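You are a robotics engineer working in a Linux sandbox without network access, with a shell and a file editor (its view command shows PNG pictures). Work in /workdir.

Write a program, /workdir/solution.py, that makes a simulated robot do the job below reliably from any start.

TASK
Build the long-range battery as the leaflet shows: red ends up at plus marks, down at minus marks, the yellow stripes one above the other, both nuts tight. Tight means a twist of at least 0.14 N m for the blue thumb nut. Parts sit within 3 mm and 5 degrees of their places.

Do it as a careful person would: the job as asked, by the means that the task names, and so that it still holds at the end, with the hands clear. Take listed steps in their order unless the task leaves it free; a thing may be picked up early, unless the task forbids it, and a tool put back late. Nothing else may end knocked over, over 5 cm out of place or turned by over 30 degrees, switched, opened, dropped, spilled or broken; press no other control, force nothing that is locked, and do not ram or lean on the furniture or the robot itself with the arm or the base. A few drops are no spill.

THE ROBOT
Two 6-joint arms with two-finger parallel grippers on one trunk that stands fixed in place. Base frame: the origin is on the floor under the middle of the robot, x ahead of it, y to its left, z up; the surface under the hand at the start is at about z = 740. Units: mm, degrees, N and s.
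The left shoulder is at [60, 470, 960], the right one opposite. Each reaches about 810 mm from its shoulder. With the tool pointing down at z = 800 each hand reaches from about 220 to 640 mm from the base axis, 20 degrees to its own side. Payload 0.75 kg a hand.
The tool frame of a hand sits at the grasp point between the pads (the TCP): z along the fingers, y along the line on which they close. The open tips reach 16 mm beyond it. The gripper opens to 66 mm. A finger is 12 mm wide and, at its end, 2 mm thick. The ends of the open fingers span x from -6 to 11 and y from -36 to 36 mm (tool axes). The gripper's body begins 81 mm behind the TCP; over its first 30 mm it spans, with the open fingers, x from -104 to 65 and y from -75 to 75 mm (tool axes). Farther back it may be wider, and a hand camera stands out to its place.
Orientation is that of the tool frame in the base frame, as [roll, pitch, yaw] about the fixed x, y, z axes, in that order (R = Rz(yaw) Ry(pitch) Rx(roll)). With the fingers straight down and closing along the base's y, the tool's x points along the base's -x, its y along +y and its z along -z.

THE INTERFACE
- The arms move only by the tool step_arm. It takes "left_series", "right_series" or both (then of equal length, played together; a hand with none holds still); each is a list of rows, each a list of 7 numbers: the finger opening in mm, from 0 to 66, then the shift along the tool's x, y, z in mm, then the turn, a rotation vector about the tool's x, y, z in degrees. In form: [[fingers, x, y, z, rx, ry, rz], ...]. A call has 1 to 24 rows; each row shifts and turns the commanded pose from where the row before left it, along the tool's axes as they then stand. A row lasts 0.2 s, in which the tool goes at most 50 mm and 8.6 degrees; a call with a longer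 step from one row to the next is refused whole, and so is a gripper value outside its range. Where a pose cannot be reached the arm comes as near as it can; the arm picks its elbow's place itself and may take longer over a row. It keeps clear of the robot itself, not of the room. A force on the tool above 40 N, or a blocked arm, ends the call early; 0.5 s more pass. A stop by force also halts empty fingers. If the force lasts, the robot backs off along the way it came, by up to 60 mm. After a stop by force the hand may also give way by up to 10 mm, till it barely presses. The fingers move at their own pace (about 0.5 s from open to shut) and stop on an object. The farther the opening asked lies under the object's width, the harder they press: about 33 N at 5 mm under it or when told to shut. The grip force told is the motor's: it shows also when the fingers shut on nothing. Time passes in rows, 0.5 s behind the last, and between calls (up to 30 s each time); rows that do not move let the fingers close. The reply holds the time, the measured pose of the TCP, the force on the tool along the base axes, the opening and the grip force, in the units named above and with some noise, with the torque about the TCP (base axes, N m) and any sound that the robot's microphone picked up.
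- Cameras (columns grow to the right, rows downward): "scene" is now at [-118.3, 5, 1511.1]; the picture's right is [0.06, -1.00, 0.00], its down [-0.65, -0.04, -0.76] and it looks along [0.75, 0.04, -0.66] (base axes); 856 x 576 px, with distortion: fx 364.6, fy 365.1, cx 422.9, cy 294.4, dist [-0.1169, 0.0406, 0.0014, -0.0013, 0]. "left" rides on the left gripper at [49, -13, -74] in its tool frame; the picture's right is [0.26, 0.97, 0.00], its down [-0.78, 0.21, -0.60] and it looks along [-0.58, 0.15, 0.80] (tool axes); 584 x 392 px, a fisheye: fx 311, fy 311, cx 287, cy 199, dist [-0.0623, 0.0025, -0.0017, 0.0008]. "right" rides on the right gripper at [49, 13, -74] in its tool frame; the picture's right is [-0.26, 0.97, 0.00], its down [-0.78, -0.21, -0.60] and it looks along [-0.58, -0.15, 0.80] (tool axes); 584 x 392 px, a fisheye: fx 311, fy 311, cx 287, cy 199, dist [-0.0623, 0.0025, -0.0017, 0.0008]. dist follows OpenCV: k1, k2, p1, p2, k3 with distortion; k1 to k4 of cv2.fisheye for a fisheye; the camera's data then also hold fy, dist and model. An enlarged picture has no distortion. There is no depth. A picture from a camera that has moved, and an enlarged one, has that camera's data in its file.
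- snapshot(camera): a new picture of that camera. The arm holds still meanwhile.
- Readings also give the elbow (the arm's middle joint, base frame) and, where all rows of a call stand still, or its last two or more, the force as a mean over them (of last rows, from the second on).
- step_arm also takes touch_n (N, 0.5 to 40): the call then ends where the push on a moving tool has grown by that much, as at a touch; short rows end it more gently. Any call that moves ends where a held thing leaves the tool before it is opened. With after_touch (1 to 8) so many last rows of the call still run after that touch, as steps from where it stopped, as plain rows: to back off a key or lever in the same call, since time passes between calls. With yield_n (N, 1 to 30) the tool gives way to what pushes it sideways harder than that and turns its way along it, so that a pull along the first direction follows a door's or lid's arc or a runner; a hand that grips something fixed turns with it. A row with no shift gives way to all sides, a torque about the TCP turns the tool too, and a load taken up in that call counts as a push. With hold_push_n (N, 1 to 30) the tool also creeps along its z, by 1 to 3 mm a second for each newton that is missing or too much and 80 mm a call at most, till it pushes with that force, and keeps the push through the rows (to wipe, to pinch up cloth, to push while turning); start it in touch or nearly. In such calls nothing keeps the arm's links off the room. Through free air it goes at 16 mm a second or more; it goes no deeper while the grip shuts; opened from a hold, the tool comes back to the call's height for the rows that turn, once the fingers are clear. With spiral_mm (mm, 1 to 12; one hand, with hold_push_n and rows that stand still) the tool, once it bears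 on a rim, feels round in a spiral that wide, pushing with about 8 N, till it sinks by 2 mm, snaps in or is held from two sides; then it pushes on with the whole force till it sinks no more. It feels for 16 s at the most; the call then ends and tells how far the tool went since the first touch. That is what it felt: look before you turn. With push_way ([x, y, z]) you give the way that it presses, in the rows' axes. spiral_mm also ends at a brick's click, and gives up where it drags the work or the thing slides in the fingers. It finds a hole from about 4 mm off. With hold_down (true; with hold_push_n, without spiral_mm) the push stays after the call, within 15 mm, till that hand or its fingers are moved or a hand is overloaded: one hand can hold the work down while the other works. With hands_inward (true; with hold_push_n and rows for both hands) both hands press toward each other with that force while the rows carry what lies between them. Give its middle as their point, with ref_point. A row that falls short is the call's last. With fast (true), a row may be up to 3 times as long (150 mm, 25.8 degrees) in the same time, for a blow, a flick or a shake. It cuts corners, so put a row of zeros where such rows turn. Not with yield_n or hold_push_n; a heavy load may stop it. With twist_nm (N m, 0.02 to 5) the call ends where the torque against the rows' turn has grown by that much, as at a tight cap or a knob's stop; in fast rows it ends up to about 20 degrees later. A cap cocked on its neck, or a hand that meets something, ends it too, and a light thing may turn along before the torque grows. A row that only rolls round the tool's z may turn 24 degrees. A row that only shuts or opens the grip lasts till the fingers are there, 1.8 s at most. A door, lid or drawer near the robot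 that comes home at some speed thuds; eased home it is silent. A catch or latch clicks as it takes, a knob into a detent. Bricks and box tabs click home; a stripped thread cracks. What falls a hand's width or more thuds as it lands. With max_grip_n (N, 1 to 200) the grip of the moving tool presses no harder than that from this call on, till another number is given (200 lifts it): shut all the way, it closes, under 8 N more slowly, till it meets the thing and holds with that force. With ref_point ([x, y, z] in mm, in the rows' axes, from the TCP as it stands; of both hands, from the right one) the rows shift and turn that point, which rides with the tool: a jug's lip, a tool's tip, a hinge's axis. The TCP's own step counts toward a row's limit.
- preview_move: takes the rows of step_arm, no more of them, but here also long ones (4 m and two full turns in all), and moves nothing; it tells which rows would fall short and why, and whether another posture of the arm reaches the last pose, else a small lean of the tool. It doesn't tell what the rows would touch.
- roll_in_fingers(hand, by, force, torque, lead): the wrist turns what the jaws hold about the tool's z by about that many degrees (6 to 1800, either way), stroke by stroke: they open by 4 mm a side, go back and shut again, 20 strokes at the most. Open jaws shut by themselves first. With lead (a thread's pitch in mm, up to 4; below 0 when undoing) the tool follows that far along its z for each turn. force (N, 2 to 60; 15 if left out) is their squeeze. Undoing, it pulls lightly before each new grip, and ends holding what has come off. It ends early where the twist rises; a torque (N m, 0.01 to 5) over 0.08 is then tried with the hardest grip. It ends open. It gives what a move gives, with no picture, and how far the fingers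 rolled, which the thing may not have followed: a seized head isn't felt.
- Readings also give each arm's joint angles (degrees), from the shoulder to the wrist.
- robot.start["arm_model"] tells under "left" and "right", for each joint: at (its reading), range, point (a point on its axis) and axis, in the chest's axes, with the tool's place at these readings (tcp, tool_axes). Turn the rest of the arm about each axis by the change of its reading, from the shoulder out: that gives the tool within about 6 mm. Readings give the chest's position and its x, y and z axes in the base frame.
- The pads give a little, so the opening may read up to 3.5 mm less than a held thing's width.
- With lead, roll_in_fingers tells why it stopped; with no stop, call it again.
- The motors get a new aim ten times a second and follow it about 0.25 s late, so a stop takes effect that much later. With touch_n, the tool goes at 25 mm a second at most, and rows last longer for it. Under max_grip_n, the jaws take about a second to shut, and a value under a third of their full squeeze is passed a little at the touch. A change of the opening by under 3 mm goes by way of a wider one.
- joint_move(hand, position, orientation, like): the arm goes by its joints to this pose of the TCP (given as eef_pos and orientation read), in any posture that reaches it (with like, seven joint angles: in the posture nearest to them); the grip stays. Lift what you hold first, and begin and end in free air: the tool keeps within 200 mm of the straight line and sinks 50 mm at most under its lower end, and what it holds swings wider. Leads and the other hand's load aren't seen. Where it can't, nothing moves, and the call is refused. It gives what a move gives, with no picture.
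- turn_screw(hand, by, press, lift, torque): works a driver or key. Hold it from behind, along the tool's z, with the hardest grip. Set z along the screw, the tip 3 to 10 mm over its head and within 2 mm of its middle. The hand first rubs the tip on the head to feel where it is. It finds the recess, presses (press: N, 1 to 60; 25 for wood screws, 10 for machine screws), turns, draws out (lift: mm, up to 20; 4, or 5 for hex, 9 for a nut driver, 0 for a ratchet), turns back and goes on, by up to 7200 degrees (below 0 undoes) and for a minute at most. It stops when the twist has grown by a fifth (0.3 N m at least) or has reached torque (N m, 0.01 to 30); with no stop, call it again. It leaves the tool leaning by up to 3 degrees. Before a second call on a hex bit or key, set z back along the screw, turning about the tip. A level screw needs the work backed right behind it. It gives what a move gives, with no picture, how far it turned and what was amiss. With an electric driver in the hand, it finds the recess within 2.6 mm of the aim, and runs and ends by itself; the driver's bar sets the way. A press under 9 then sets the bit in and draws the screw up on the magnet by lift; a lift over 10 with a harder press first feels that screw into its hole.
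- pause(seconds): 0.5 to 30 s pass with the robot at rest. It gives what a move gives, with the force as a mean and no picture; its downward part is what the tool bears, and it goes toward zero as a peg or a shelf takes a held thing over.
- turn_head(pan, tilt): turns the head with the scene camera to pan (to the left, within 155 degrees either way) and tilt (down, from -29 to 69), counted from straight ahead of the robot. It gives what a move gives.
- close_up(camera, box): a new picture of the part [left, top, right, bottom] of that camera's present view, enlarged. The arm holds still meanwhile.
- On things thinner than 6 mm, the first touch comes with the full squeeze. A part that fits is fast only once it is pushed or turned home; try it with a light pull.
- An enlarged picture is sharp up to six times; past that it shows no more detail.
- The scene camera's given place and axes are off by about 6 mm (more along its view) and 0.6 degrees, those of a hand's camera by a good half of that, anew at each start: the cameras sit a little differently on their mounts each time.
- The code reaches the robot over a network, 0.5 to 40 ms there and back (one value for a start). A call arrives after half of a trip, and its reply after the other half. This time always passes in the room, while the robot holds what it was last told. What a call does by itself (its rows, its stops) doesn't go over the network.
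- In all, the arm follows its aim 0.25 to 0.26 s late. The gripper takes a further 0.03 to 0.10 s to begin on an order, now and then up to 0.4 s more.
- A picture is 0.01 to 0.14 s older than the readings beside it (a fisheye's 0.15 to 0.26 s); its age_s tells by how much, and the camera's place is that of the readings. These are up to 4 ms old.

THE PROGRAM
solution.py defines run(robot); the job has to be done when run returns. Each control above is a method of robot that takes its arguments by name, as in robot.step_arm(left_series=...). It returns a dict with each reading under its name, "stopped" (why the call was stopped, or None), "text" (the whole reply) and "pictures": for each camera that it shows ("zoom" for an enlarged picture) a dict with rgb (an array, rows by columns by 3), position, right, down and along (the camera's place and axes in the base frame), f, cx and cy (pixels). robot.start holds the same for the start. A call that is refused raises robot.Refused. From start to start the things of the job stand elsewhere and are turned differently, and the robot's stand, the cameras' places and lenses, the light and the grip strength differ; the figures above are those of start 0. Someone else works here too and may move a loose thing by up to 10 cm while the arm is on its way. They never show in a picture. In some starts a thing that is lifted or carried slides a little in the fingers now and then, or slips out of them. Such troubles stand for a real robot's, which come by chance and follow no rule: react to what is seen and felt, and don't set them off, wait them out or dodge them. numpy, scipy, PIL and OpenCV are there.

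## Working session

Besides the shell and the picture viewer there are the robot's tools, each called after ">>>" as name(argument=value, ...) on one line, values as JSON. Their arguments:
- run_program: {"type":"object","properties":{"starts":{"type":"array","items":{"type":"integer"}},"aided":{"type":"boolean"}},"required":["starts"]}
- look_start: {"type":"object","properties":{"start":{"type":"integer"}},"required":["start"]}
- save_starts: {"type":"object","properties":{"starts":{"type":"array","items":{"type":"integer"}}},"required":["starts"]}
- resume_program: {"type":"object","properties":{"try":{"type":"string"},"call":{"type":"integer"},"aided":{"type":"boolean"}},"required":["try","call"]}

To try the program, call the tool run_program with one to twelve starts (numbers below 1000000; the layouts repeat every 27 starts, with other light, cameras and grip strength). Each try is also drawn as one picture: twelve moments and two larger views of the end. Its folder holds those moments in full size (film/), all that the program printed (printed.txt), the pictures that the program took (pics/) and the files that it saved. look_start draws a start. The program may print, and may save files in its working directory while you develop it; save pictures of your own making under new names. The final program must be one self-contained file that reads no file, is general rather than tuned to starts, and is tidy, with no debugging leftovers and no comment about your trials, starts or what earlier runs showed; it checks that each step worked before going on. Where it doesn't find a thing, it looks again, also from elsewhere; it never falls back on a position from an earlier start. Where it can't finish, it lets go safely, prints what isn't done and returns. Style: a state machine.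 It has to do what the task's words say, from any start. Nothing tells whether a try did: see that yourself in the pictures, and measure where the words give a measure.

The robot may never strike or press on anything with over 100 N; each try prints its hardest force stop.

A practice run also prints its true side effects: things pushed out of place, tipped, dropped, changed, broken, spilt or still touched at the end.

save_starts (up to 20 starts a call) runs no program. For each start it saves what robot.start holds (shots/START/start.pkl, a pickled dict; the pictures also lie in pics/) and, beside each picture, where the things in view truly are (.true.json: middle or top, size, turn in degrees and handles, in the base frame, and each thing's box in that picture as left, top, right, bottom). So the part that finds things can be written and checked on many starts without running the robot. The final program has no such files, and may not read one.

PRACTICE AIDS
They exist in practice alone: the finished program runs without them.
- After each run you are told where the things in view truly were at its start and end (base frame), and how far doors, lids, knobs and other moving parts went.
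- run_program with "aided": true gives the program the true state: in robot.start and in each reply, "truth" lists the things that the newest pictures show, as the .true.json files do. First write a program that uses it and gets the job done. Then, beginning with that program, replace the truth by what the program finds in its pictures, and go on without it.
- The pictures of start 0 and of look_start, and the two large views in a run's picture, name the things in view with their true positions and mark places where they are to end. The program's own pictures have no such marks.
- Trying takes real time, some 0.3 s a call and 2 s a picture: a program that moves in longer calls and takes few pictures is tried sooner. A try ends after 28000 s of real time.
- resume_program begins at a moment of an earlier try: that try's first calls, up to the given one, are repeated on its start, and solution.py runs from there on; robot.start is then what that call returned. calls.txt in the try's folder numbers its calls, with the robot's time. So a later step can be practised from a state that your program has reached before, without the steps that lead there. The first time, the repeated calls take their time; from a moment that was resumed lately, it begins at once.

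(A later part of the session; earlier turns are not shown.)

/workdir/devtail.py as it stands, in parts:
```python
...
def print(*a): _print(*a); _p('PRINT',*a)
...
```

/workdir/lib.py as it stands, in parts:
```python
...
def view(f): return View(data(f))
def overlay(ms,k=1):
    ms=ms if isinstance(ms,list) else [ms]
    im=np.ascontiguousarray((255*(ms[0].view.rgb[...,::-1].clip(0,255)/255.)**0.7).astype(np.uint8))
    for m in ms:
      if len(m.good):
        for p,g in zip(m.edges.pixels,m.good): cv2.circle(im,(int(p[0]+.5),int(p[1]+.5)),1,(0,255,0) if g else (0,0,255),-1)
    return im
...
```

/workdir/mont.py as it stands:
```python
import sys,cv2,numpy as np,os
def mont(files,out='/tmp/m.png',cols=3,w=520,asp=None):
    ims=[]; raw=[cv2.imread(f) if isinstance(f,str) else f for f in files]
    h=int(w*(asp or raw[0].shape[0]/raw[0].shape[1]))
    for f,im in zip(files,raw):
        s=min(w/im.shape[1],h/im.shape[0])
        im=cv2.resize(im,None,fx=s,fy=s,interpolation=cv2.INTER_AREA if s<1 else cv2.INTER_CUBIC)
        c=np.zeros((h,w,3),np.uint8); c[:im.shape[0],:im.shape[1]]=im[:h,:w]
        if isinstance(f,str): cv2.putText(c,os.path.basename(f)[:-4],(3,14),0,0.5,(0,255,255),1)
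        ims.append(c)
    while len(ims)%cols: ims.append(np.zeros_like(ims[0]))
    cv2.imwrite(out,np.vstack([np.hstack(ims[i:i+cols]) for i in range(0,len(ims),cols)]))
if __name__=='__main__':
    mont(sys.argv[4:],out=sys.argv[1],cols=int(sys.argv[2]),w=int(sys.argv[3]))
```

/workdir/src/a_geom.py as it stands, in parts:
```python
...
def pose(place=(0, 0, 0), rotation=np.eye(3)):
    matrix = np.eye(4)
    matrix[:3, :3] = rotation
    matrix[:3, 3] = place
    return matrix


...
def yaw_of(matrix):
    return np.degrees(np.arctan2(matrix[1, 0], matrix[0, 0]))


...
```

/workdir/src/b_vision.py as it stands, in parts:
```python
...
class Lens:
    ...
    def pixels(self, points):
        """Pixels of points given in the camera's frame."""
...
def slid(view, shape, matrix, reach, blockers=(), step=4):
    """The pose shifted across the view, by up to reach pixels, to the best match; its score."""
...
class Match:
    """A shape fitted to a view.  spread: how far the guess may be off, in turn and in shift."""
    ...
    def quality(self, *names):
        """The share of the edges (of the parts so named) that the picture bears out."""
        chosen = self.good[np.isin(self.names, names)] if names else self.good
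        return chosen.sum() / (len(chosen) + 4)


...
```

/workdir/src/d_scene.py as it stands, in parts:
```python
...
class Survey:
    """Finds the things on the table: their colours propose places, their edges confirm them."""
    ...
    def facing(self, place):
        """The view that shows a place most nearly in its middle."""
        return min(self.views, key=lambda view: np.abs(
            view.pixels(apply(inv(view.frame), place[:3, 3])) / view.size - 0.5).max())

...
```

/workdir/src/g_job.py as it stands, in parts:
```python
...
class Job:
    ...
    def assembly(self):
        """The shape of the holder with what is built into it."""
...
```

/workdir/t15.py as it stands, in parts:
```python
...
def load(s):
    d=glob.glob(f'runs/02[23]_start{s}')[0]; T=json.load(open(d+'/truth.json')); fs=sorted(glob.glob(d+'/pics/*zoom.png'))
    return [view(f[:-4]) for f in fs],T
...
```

View /tmp/m.png

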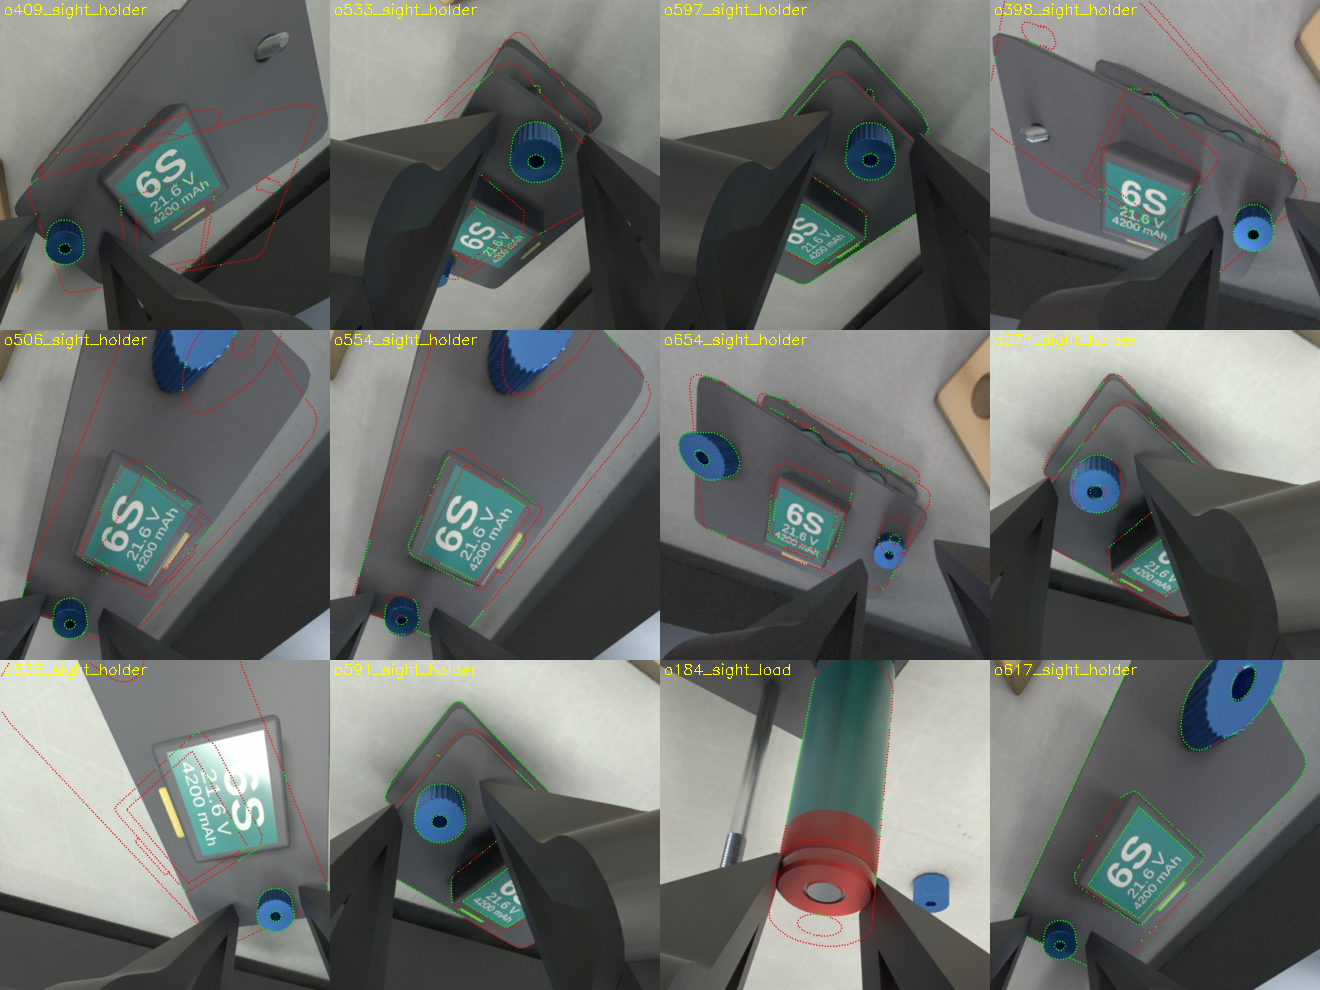

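```bash
cd /workdir && cat lib.py; grep -n "STATE survey" runs/030_start1/dev.txt | sed -n '7,11p'; ls runs/030_start1/pics | tail -8; ls runs/030_start1/*survey.pkl | head -12; tail -30 runs/030_start3/dev.txt | head -5; grep -n "tighten" -A12 runs/030_start3/dev.txt | cut -c1-140 | head -70
```

```text
import glob,json,pickle,sys,os
for f in sorted(glob.glob('/workdir/src/[a-y]_*.py')): exec(compile(open(f).read(),f,'exec'))
from mont import mont
np.set_printoptions(precision=2,suppress=True,linewidth=200)
def data(f):
    d=json.load(open(f+'.json')); d['rgb']=cv2.imread(f+'.png')[...,::-1].copy(); return d
def view(f): return View(data(f))
def overlay(ms,k=1):
    ms=ms if isinstance(ms,list) else [ms]
    im=np.ascontiguousarray((255*(ms[0].view.rgb[...,::-1].clip(0,255)/255.)**0.7).astype(np.uint8))
    for m in ms:
      if len(m.good):
        for p,g in zip(m.edges.pixels,m.good): cv2.circle(im,(int(p[0]+.5),int(p[1]+.5)),1,(0,255,0) if g else (0,0,255),-1)
    return im
def calibrate(views,Ts,make,p,free,spans=(4,3,3,3,3),spread=(3,3,3,10,10,10),groups=None,loose=1.0):
    """joint fit of shape parameters and poses; groups: views sharing a pose"""
    p=dict(p); groups=groups or list(range(len(views))); Ts=list(Ts); nf=len(free)
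    for span in spans:
        N=nf+6*len(Ts); H=np.zeros((N,N)); b=np.zeros(N); allr=[]
        H[:nf,:nf]+=np.eye(nf)*0.3
        for g in range(len(Ts)): H[nf+6*g:nf+6*g+6,nf+6*g:nf+6*g+6]+=np.diag(1/np.array(spread,float)**2)
        for vi,(v,g) in enumerate(zip(views,groups)):
            T=Ts[g]; sh=make(p,vi); e=Edges(v,sh,T,spacing=3); o,ex,st=e.profiles(v,span)
            pick=(st/(1+(o/(2*e.slack[:,None]*loose))**2)).argmax(1); ar=np.arange(len(e)); sure=st[ar,pick]; t=np.where(sure>0,ex[ar,pick],0)
            c=e.slack*loose*max(1,span/3); w=sure/(1+(t/c)**2)**2/c**2; allr+=list(np.abs(t[sure>.15]))
            J=np.zeros((len(e),N)); J[:,nf+6*g:nf+6*g+6]=e.jacobian
            from scipy.spatial import cKDTree
            for k,name in enumerate(free):
                sh2=make(dict(p,**{name:p[name]+0.02}),vi)
                for pi,(A,B) in enumerate(zip(sh,sh2)):
                    sel=e.part==pi
                    if not sel.any() or np.allclose(A.points,B.points): continue
                    n=len(A.points); ii,jj=np.triu_indices(n,1); P=e.points[sel]
                    a=A.points[ii]; d=A.points[jj]-a; L2=(d*d).sum(1)+1e-12
                    if n>40:
                        uv=v.pixels(apply(T,A.points)); od=cv2.convexHull(uv.astype(np.float32),returnPoints=False).ravel(); ii,jj=od,np.roll(od,-1); a=A.points[ii]; d=A.points[jj]-a; L2=(d*d).sum(1)+1e-12
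                    s=(((P[:,None]-a)*d).sum(2)/L2).clip(0,1); dist=norm(a+d*s[...,None]-P[:,None],axis=2)+1e-7*np.sqrt(L2); m=dist.argmin(1); s=s[np.arange(len(P)),m][:,None]
                    P2=B.points[ii[m]]*(1-s)+B.points[jj[m]]*s; P1=A.points[ii[m]]*(1-s)+A.points[jj[m]]*s
                    J[sel,k]=((v.pixels(apply(T,P2))-v.pixels(apply(T,P1)))*e.normals[sel]).sum(1)/0.02
            H+=J.T@(J*w[:,None]); b+=J.T@(w*t)
        x=np.linalg.solve(H,b)
        for k,name in enumerate(free): p[name]+=x[k]
        Ts=[T@pose(x[nf+6*g+3:nf+6*g+6],turn(x[nf+6*g:nf+6*g+3])) for g,T in enumerate(Ts)]
    print({k:round(float(v),2) for k,v in p.items()},'median res',round(float(np.median(allr)),3))
    return p,Ts
138:#231 t350 STATE survey left
159:#263 t393 STATE survey left
177:#292 t434 STATE survey left
180:#298 t444 STATE survey left
183:#302 t447 STATE survey left
407_zoom.json
407_zoom.png
408_zoom.json
408_zoom.png
411_zoom.json
411_zoom.png
412_zoom.json
412_zoom.png
runs/030_start1/s0010_survey.pkl
runs/030_start1/s0038_survey.pkl
runs/030_start1/s0091_survey.pkl
runs/030_start1/s0126_survey.pkl
runs/030_start1/s0171_survey.pkl
runs/030_start1/s0199_survey.pkl
runs/030_start1/s0231_survey.pkl
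runs/030_start1/s0263_survey.pkl
runs/030_start1/s0292_survey.pkl
runs/030_start1/s0298_survey.pkl
runs/030_start1/s0302_survey.pkl
runs/030_start1/s0306_survey.pkl
#811 t1180 PRINT survey: the holder is not to be seen
#811 t1180 STATE recover right
#813 t1184 STATE survey right
#815 t1184 PRINT survey: the holder is not to be seen
#815 t1184 STATE recover right
395:#668 t1043 STATE tighten right
396-#679 t1050  see sight_holder q0.89 n737 s4 [294.5  24.9 739.9] d [-1.9  1.1  0.4] [-0.   0.2  2.3]
397-#679 t1050    parts [0.0, 0.0, 0.0, 0.0, 0.0, 0.0, 0.93, 0.92, 0.76] yaw -92.3
398-#683 t1054  see sight_holder q0.88 n746 s4 [290.8  23.7 739.8] d [-3.7 -1.2 -0.1] [-0.1 -0.1  3.3]
399-#683 t1054    parts [0.0, 0.14, 0.0, 0.0, 0.0, 0.0, 0.91, 0.92, 0.91] yaw -89.0
400-#687 t1057  see sight_holder q0.90 n725 s4 [292.   24.7 739.9] d [1.2 1.  0.1] [ 0.   0.1 -0.5]
401-#687 t1057    parts [0.0, 0.0, 0.0, 0.0, 0.0, 0.0, 0.93, 0.93, 0.8] yaw -89.5
402-#691 t1060  see sight_holder q0.93 n742 s4 [292.9  23.7 739.9] d [ 0.9 -1.   0. ] [-0.1 -0.2 -1.7]
403-#691 t1060    parts [0.0, 0.0, 0.0, 0.0, 0.0, 0.0, 0.95, 0.91, 0.9] yaw -91.2
404-#692 t1062   grip 17.7 at [298.4 -27.7 840.7]
405-#693 t1063   twist 0.13 g 17.7
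406-#694 t1064   twist 0.12 g 17.7
407-#695 t1065   twist 0.17 g 17.7
--
487:#799 t1159 PRINT tighten: the holder is not where it was
488-#799 t1159 STATE recover right
489-#801 t1162 STATE survey right
490-#807 t1176 PRINT survey: the holder is not to be seen
491-#807 t1176 STATE recover right
492-#809 t1180 STATE survey right
493-#811 t1180 PRINT survey: the holder is not to be seen
494-#811 t1180 STATE recover right
495-#813 t1184 STATE survey right
496-#815 t1184 PRINT survey: the holder is not to be seen
497-#815 t1184 STATE recover right
498-#817 t1187 STATE survey right
499-#819 t1187 PRINT survey: the holder is not to be seen
```

```bash
cd /workdir && sed -n '404,487p' runs/030_start3/dev.txt | grep -v parts | cut -c1-120 | awk '{ if ($3=="twist") printf "%s/%s ", $4,$6; else print "\n" $0}' | grep -v '^$'; cat >> lib.py <<'E'
def state(f):
    class Job: pass
    job=Job()
    class U(pickle.Unpickler):
        def persistent_load(s,i):
            return {'k':lambda:[k for k in globals().values() if isinstance(k,Kind) and k.name==i[1]][0],'c':lambda:globals()[i[1]],'j':lambda:job,'m':lambda:i[1]}[i[0]]()
    d=U(open(f,'rb')).load(); job=globals()['Job'].__new__(globals()['Job']); job.__dict__.update(d); return job
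def pics(run,camera=None):
    return [f[:-5] for f in sorted(glob.glob(f'/workdir/runs/{run}/pics/*_zoom.json'),key=lambda f:int(os.path.basename(f).split('_')[0]))]
E
cat > t18.py <<'E'
from lib import *
ims=[]
for run,st in (('030_start1','s0298_survey'),('030_start3','s0809_survey')):
    j=state(f'runs/{run}/{st}.pkl'); fs=pics(run)[-2:]; sv=Survey([view(f) for f in fs]); last=j.holder; shape=j.assembly()
    print(run,last[:3,3],yaw_of(last))
    for search in (0,16,40):
        v=sv.facing(last); back=inv(v.frame); guess=last
        if search:
            shifted = v.frame @ slid(v, shape, back @ guess, search, step=2)[0]
            ray = shifted[:3, 3] - v.frame[:3, 3]
            guess = pose(ray * (guess[2, 3] - shifted[2, 3]) / ray[2]) @ shifted
        m=Match(v,shape,back@guess,(0.1,0.1,3,5,5,0.1),9); f=v.frame@m.pose; print(search,m.quality(),f[:3,3],yaw_of(f))
        c=m.edges.pixels.mean(0).astype(int); o=overlay(m); o=cv2.copyMakeBorder(o,100,100,100,100,0)[c[1]:c[1]+200,c[0]:c[0]+200]; ims.append(cv2.resize(o,None,fx=2,fy=2))
cv2.imwrite('/tmp/m.png',np.vstack([np.hstack(ims[:3]),np.hstack(ims[3:])]))
E
python3 t18.py
```

```text
#692 t1062   grip 17.7 at [298.4 -27.7 840.7]
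0.13/17.7 0.12/17.7 0.17/17.7 0.16/17.7 0.14/17.7 0.16/17.7 0.16/17.7 0.21/17.7 0.17/17.7 0.16/17.7 0.18/17.7 
#707 t1075  see sight_holder q0.85 n750 s4 [290.5  21.3 739.8] d [-2.3 -2.4 -0.1] [ 0.   0.1 -1.3]
#711 t1078  see sight_holder q0.92 n746 s4 [291.9  21.8 739.9] d [1.3 0.5 0.1] [ 0.   0.1 -2.3]
#712 t1080   grip 17.7 at [294.5 -31.1 841.6]
0.2/17.7 0.14/17.7 0.19/17.2 0.21/17.5 0.17/17.5 0.21/17.7 0.19/17.7 0.28/17.7 0.19/17.7 0.11/17.7 0.2/17.5 
#727 t1094  see sight_holder q0.95 n736 s4 [290.4  18.6 739.9] d [-1.4 -3.2 -0. ] [ 0.1  0.1 -1.7]
#731 t1097  see sight_holder q0.94 n740 s4 [292.8  17.4 739.6] d [ 2.4 -1.2 -0.3] [ 0.1 -0.1 -3.1]
#732 t1099   grip 17.5 at [290.5 -35.5 841.2]
0.19/17.5 0.21/17.7 0.2/17.7 0.15/17.7 0.14/17.7 0.16/17.5 0.18/17.5 0.15/17.5 0.25/17.7 0.23/17.7 0.16/17.7 
#747 t1112  see sight_holder q0.92 n746 s4 [293.7  12.7 739.8] d [ 0.9 -4.7  0.3] [-0.2  0.2 -4.9]
#751 t1115  see sight_holder q0.93 n755 s4 [292.7  10.5 739.4] d [-1.  -2.2 -0.4] [ 0.  -0.4  0.3]
#755 t1118  see sight_holder q0.92 n746 s4 [296.2  10.8 739.7] d [3.6 0.3 0.3] [-0.1  0.1 -3.6]
#759 t1121  see sight_holder q0.92 n745 s4 [293.2  10.9 740.1] d [-3.   0.1  0.3] [0.1 0.  3.4]
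#760 t1123   grip 17.7 at [287.4 -42.6 844.1]
0.21/17.5 0.25/17.2 0.15/17.5 0.26/17.7 0.13/17.7 0.13/17.7 0.17/17.5 0.19/17.2 0.18/17.2 0.19/17.7 0.21/17.7 
#775 t1137  see sight_holder q0.85 n736 s4 [295.7   6.8 739.8] d [ 2.5 -4.1 -0.3] [ 0.1  0.1 -2.3]
#779 t1140  see sight_holder q0.83 n743 s4 [300.1   6.1 739.8] d [ 4.4 -0.7  0. ] [-0.   0.1 -4.8]
#780 t1142   grip 17.7 at [288.3 -47.4 840.4]
0.13/17.7 0.29/17.5 0.21/17.5 0.23/17.5 0.19/17.7 0.22/17.7 0.15/17.7 0.25/17.5 0.22/17.5 0.19/17.5 0.19/17.5 
#795 t1156  see sight_holder q0.44 n657 s4 [306.2   2.6 739.8] d [ 6.1 -3.5 -0. ] [-0.2  0.  -4. ]
#799 t1159  see sight_holder q0.31 n748 s4 [304.1   5.6 740.8] d [-2.1  3.   1. ] [-0.1  0.2  2.9]
#799 t1159 PRINT tighten: the holder is not where it was
030_start1 [347.95 133.02 740.  ] -105.37970479747621
0 0.4388888888888889 [347.18 132.42 739.99] -105.4961213505938
16 0.4388888888888889 [347.18 132.42 739.99] -105.49612135058747
40 0.4388888888888889 [347.18 132.42 739.99] -105.49612135058747
030_start3 [296.45  23.46 740.01] -94.27657866349671
0 0.10160427807486631 [298.04  27.49 740.01] -94.62936251716606
16 0.08288770053475936 [307.97  13.84 740.01] -95.11349400332954
40 0.11764705882352941 [303.29  -3.35 740.01] -97.73226552716085
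```

View /tmp/m.png

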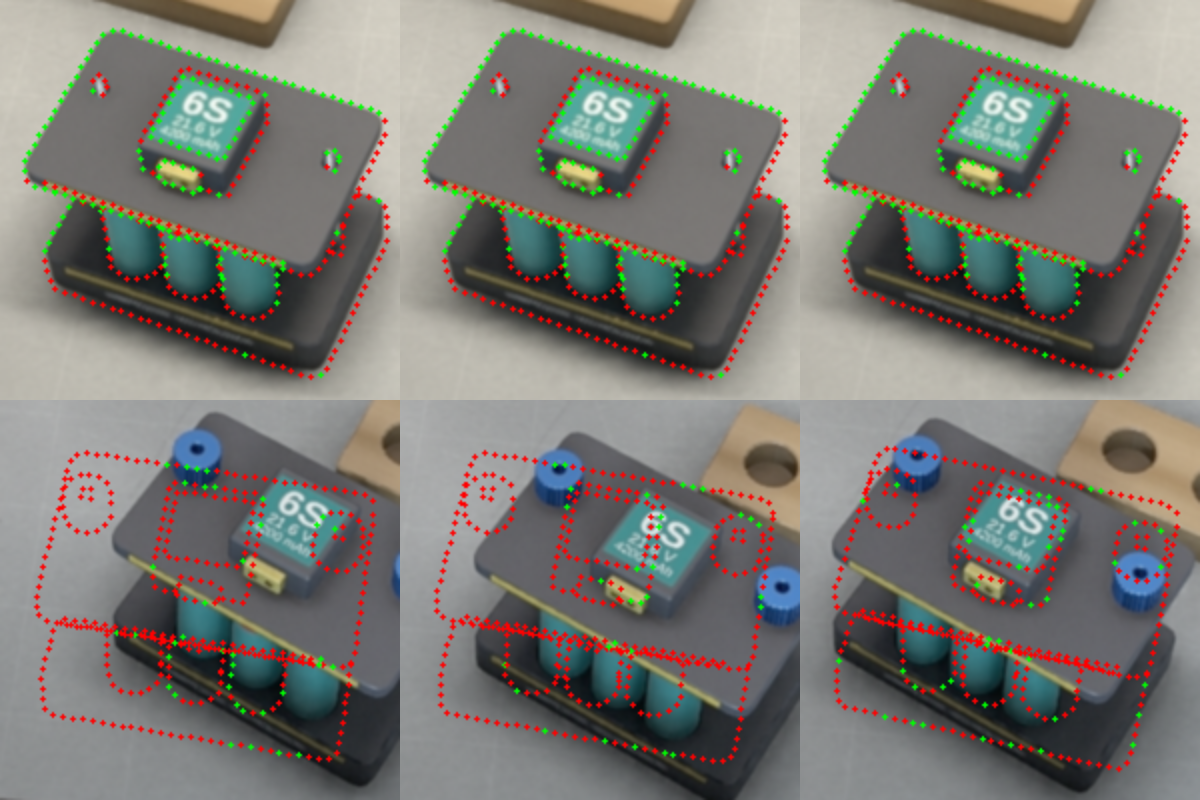

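```bash
cd /workdir && wc -l src/*.py && cat build.py && cat src/a_geom.py src/b_vision.py
```

```text
   93 src/a_geom.py
  247 src/b_vision.py
  138 src/c_shapes.py
  178 src/d_scene.py
  281 src/e_arm.py
  192 src/f_plan.py
  447 src/g_job.py
 1576 total
import glob,sys
s=''.join(open(f).read() for f in sorted(glob.glob('/workdir/src/[a-y]_*.py')))
if len(sys.argv)>1:
    t=open('/workdir/devtail.py').read()
    if len(sys.argv)>2 and sys.argv[2]!='-': t=t.replace('RESUME = None','RESUME = %r'%('/workdir/'+sys.argv[2]))
    s+=t
    if len(sys.argv)>3: s+=open(sys.argv[3]).read()
open('/workdir/solution.py','w').write(s); compile(s,'solution.py','exec'); print(len(s.splitlines()),'lines')
"""Builds the long-range battery: six cells, the contact lid and two thumb nuts.

Lengths are in mm and angles in degrees.  A pose is a 4 x 4 matrix.  The scene camera
maps the bench; every grasp and every fit is then guided by the hand's own camera.
"""
import copy
import itertools

import cv2
import numpy as np
from numpy.linalg import inv, norm
from scipy.ndimage import maximum_filter1d
from scipy.optimize import least_squares, linear_sum_assignment
from scipy.spatial import ConvexHull
from scipy.spatial.transform import Rotation


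# ---------------------------------------------------------------- geometry

def turn(vector):
    """Rotation matrix of a rotation vector."""
    return cv2.Rodrigues(np.radians(np.asarray(vector, float)))[0]


def turn_of(rotation):
    return np.degrees(Rotation.from_matrix(rotation).as_rotvec())


def pose(place=(0, 0, 0), rotation=np.eye(3)):
    matrix = np.eye(4)
    matrix[:3, :3] = rotation
    matrix[:3, 3] = place
    return matrix


def level(x, y, z, yaw=0.0):
    return pose((x, y, z), turn((0, 0, yaw)))


def apply(matrix, points):
    return np.asarray(points, float) @ matrix[:3, :3].T + matrix[:3, 3]


def raised(matrix, height):
    return pose((0, 0, height)) @ matrix


def yaw_of(matrix):
    return np.degrees(np.arctan2(matrix[1, 0], matrix[0, 0]))


def tilt_of(matrix):
    return np.degrees(np.arccos(np.clip(matrix[2, 2], -1, 1)))


def wrap(angle):
    return (angle + 180) % 360 - 180


def swing(start, end):
    """The smallest rotation that takes one unit vector to another."""
    axis = np.cross(start, end)
    return turn(axis / (norm(axis) + 1e-12) * np.degrees(np.arctan2(norm(axis), start @ end)))


def frame_from_axes(axes, place):
    u, _, vt = np.linalg.svd(np.array(axes, float).T)
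    return pose(place, u @ vt)


def ring(radius, z, x=0.0, y=0.0, corners=32):
    angle = np.arange(corners) * 2 * np.pi / corners
    return np.c_[x + radius * np.cos(angle), y + radius * np.sin(angle), np.full(corners, z)]


def rectangle(a, b, z, x=0.0, y=0.0, radius=0.0):
    """Counter-clockwise outline with half sides a and b."""
    points = []
    for quarter, (sx, sy) in enumerate(((1, 1), (-1, 1), (-1, -1), (1, -1))):
        for angle in (quarter + np.linspace(0, 1, 4 if radius else 1)) * np.pi / 2:
            points.append((x + sx * (a - radius) + radius * np.cos(angle),
                           y + sy * (b - radius) + radius * np.sin(angle), z))
    return np.array(points)


def plus_sign(a, b, z, x, y):
    arm = np.array([(a, b, 0), (b, b, 0), (b, a, 0)])
    return np.vstack([apply(level(x, y, z, 90 * k), arm) for k in range(4)])


def box(xs, ys, zs):
    return np.array(list(itertools.product(xs, ys, zs)), float)


# ---------------------------------------------------------------- pictures and model fitting

DARK, LIGHT, RED, TEAL, BLUE, YELLOW, EITHER = range(7)
TONES = np.array([(-1 / 3,) * 3, (1 / 3,) * 3, (1, -.5, -.5), (-1, .6, .4), (-.7, -.3, 1),
                  (.5, .5, -1), (1 / 3,) * 3], np.float32)
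TELLTALES = ("mark", "stud", "hole", "plug", "stripe")      # they tell a part from itself turned round


class Lens:
    """Projection of a camera, with its distortion."""

    def __init__(self, data):
        self.frame = frame_from_axes([data["right"], data["down"], data["along"]], data["position"])
        self.focal = np.array([data["f"], data.get("fy", data["f"])], float)
        self.centre = np.array([data["cx"], data["cy"]], float)
        self.model = data.get("model")
        self.dist = np.array(data.get("dist", np.zeros(5)), float)
        self.size = np.array(data["rgb"].shape[1::-1])

    def pixels(self, points):
        """Pixels of points given in the camera's frame."""
        flat, k = points[..., :2] / np.maximum(points[..., 2:], 1.0), self.dist
        if self.model:
            radius = norm(flat, axis=-1, keepdims=True) + 1e-9
            bent = np.arctan(radius) if self.model == "fisheye" else radius
            flat = flat / radius * bent * (1 + k[0] * bent ** 2 + k[1] * bent ** 4)
        return flat * self.focal + self.centre


class View(Lens):
    """An enlarged (distortion-free) picture."""

    def __init__(self, data):
        super().__init__(data)
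        self.rgb = cv2.GaussianBlur(np.asarray(data["rgb"], np.float32), (0, 0), 0.7)
        self.slopes = {}

    def colours(self, pixels, image=None):
        pixels = np.asarray(pixels, np.float32)
        return cv2.remap(self.rgb if image is None else image, pixels[..., 0], pixels[..., 1],
                         cv2.INTER_LINEAR, borderMode=cv2.BORDER_REPLICATE)

    def inside(self, pixels, margin=2):
        return ((pixels > margin) & (pixels < self.size - 1 - margin)).all(-1)

    def slope(self, blur):
        """Colour gradients relative to the brightness: rows x columns x 6."""
        if blur not in self.slopes:
            soft = cv2.GaussianBlur(self.rgb, (0, 0), blur)
            both = np.dstack([cv2.Sobel(soft, cv2.CV_32F, 1, 0), cv2.Sobel(soft, cv2.CV_32F, 0, 1)])
            self.slopes[blur] = both * blur / (soft.mean(2, keepdims=True) + 25)
        return self.slopes[blur]


class Part:
    """A convex solid, seen by its outline, or a flat figure on a face with that normal.

    The tone grows from outside to inside; slack is how far the true edge may lie off.
    """

    def __init__(self, points, tone, normal=None, slack=0.1, name=""):
        self.points = np.vstack(points) if isinstance(points, list) else points
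        self.tone, self.slack, self.name = tone, slack, name
        self.normal = None if normal is None else np.array(normal, float)
        self.planes = None
        if normal is None:
            planes = ConvexHull(self.points).equations
            self.planes = planes[np.unique(planes.round(3), axis=0, return_index=True)[1]]

    def moved(self, matrix, slack=0.0, name=None):
        part = copy.copy(self)
        part.points = apply(matrix, self.points)
        part.slack, part.name = max(self.slack, slack), self.name if name is None else name
        if self.planes is None:
            part.normal = matrix[:3, :3] @ self.normal
        else:
            part.planes = self.planes @ inv(matrix)
        return part


def moved(shape, matrix, slack=0.0, name=None):
    return [part.moved(matrix, slack, name) for part in shape]


def hidden(points, eye, planes):
    """Which points a convex solid hides from the eye."""
    near = planes[:, :3] @ eye + planes[:, 3] + 0.25
    far = points @ planes[:, :3].T + planes[:, 3] + 0.25
    crossing = near / np.where(near == far, 1e-9, near - far)
    enter = np.where((near > 0) & (far <= 0), crossing, 0).max(1)
    leave = np.where((near <= 0) & (far > 0), crossing, 1).min(1)
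    return (enter < leave) & ~((near > 0) & (far > 0)).any(1)


class Edges:
    """Points along the visible edges of a shape that stands at a pose in a camera's frame."""

    def __init__(self, view, shape, matrix, blockers=(), spacing=5.0):
        back = inv(matrix)
        eye, found = back[:3, 3], []
        for index, part in enumerate(shape):
            if part.tone is None:
                continue
            if part.planes is None and (eye - part.points[0]) @ part.normal <= 0:
                continue
            seen = apply(matrix, part.points)
            pixels = view.pixels(seen)
            order = np.arange(len(pixels))
            if part.planes is not None:
                order = cv2.convexHull(pixels.astype(np.float32), returnPoints=False).ravel()
            if cv2.contourArea(pixels[order].astype(np.float32), oriented=True) < 0:
                order = order[::-1]
            after = np.roll(order, -1)
            way = np.r_[0, np.cumsum(norm(pixels[after] - pixels[order], axis=1))]
            stops = np.arange(spacing / 2, min(way[-1], 8000), spacing)
            side = np.searchsorted(way, stops) - 1
            share = (stops - way[side]) / (way[side + 1] - way[side])
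            a, b = order[side], after[side]
            share = share * seen[a, 2] / (share * seen[a, 2] + (1 - share) * seen[b, 2])
            along = part.points[b] - part.points[a]
            points = part.points[a] + along * share[:, None]
            probes = points if part.normal is None else points + 1.2 * part.normal
            found.append(np.c_[points, along / norm(along, axis=1)[:, None], probes, np.full(len(a), index)])
        table = np.vstack(found)
        table = table[view.inside(view.pixels(apply(matrix, table[:, :3])))]
        for index, part in enumerate(shape):
            if part.planes is not None:
                table = table[~hidden(table[:, 6:9], eye, part.planes) | (table[:, 9] == index)]
        for part in blockers:
            if part.planes is not None:
                table = table[~hidden(table[:, 6:9], eye, part.planes @ matrix)]
        self.points, self.part = table[:, :3], table[:, 9].astype(int)
        self.tone = np.array([part.tone or 0 for part in shape])[self.part]
        seen = apply(matrix, self.points)
        self.pixels = view.pixels(seen)
        ahead = view.pixels(apply(matrix, self.points + 0.01 * table[:, 3:6])) - self.pixels
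        self.normals = np.c_[-ahead[:, 1], ahead[:, 0]] / (norm(ahead, axis=1)[:, None] + 1e-12)
        slack = np.array([part.slack for part in shape])[self.part]
        self.slack = np.maximum(0.6, slack * view.focal[0] / seen[:, 2])
        # How each edge shifts along its normal for a turn and a shift of the shape.
        pull = np.c_[self.normals, -(self.normals * seen[:, :2]).sum(1) / seen[:, 2]]
        pull = (pull * view.focal[0] / seen[:, 2:]) @ matrix[:3, :3]
        self.jacobian = np.c_[np.radians(np.cross(self.points, pull)), pull]

    def __len__(self):
        return len(self.points)

    def profiles(self, view, reach):
        """Offsets along the normals, the step in tone there and its strength from 0 to 1."""
        offsets = np.arange(-reach - 1.5, reach + 1.6, 0.5)
        colours = view.colours(self.pixels[:, None] + self.normals[:, None] * offsets[None, :, None])
        value, light = np.einsum("nsk,nk->ns", colours, TONES[self.tone]), colours.mean(2)
        step = value[:, 4:] - value[:, :-4]
        step = np.where(self.tone[:, None] == EITHER, np.abs(step), step)
        strength = np.tanh(np.maximum(step / (light[:, 4:] + light[:, :-4] + 50) - 0.012, 0) * 9)
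        a, b, c = step[:, :-2], step[:, 1:-1], step[:, 2:]
        exact = offsets[3:-3] + 0.25 * (a - c) / np.minimum(a - 2 * b + c, -1e-6)
        return offsets[3:-3], exact, np.where((b >= c) & (b > a), strength[:, 1:-1], 0)


def slide(view, edges, reach, step=4):
    """The shift of the picture that suits the edges best, and its score."""
    slope = view.slope(0.7 * step)
    grid = np.arange(-(reach // step), reach // step + 1) * step
    shifts = np.stack(np.meshgrid(grid, grid), -1).reshape(-1, 2)
    where = np.rint(edges.pixels[None] + shifts[:, None]).astype(int)
    weights = np.c_[TONES[edges.tone] * edges.normals[:, :1], TONES[edges.tone] * edges.normals[:, 1:]]
    held = np.clip(where, 0, view.size - 1)
    answer = np.einsum("snk,nk->sn", slope[held[..., 1], held[..., 0]], weights.astype(np.float32))
    score = (np.tanh(1.5 * answer) * view.inside(where, 0) * (edges.tone != EITHER)).mean(1)
    return shifts[score.argmax()], score.max()


def slid(view, shape, matrix, reach, blockers=(), step=4):
    """The pose shifted across the view, by up to reach pixels, to the best match; its score."""
    edges = Edges(view, shape, matrix, blockers, 2.5 * step)
    if len(edges) < 8:
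        return matrix, 0.0
    shift, score = slide(view, edges, int(reach), step)
    depth = apply(matrix, edges.points)[:, 2].mean()
    return pose(np.r_[shift / view.focal * depth, 0]) @ matrix, score


class Match:
    """A shape fitted to a view.  spread: how far the guess may be off, in turn and in shift."""

    def __init__(self, view, shape, guess, spread, reach=12, blockers=()):
        self.view, self.shape, self.guess, self.pose = view, shape, guess, guess
        self.prior = np.diag(1 / np.array(spread, float) ** 2)
        self.good, self.names = np.zeros(0, bool), np.zeros(0, str)
        self.covariance = inv(self.prior)
        for span in [r for r in (reach, reach / 2.5) if r > 4] + [4, 3, 3]:
            self.edges = Edges(view, shape, self.pose, blockers)
            if len(self.edges) < 12:
                self.good, self.names = np.zeros(0, bool), np.zeros(0, str)
                return
            change = self.vote(int(span)) if span > 4 else self.polish(span)
            self.pose = self.pose @ pose(change[3:], turn(change[:3]))

    def departure(self):
        off = inv(self.guess) @ self.pose
        return np.r_[turn_of(off[:3, :3]), off[:3, 3]]

    def vote(self, reach):
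        """Tries the poses that random sets of edges suggest and keeps the best supported."""
        edges, random, off = self.edges, np.random.default_rng(0), self.departure()
        offsets, _, strength = edges.profiles(self.view, reach)
        chance = strength.max(1) + 1e-6
        sets = random.choice(len(edges), (500, 8), p=chance / chance.sum())
        picks = (strength[sets] * random.uniform(0.5, 1, (500, 8, len(offsets)))).argmax(2)
        rows = edges.jacobian[sets]
        normal = np.einsum("hni,hnj->hij", rows, rows) + self.prior
        right = np.einsum("hni,hn->hi", rows, offsets[picks]) - self.prior @ off
        changes = np.vstack([np.linalg.solve(normal, right[..., None])[..., 0], np.zeros(6)])
        support = sum(maximum_filter1d(strength, width, axis=1) for width in (5, 11)) / 2
        column = np.rint((changes @ edges.jacobian.T - offsets[0]) * 2).astype(int)
        within = (column >= 0) & (column < len(offsets))
        score = (support[np.arange(len(edges)), column.clip(0, len(offsets) - 1)] * within).mean(1)
        penalty = np.einsum("hi,ij,hj->h", changes + off, self.prior, changes + off)
        return changes[(score - 0.004 * penalty).argmax()]

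    def polish(self, reach):
        edges, off, change = self.edges, self.departure(), np.zeros(6)
        offsets, exact, strength = edges.profiles(self.view, reach)
        each = np.arange(len(edges))
        for widen in (2.0, 1.5, 1.0, 1.0):
            expected, scale = edges.jacobian @ change, edges.slack * widen
            pick = (strength / (1 + ((offsets - expected[:, None]) / (2 * scale[:, None])) ** 2)).argmax(1)
            sure = strength[each, pick]
            target = np.where(sure > 0, exact[each, pick], expected)
            weight = sure / (1 + ((target - expected) / scale) ** 2) ** 2 / (2 * scale) ** 2
            normal = edges.jacobian.T @ (edges.jacobian * weight[:, None]) + self.prior
            change = np.linalg.solve(normal, edges.jacobian.T @ (weight * target) - self.prior @ off)
        self.good = (sure > 0.15) & (np.abs(target - edges.jacobian @ change) < 1.7 * edges.slack)
        self.names = np.array([part.name for part in self.shape])[edges.part]
        self.covariance = inv(normal)
        return change

    def quality(self, *names):
        """The share of the edges (of the parts so named) that the picture bears out."""
        chosen = self.good[np.isin(self.names, names)] if names else self.good
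        return chosen.sum() / (len(chosen) + 4)


    def merit(self):
        return self.quality() + self.quality(*TELLTALES)
```

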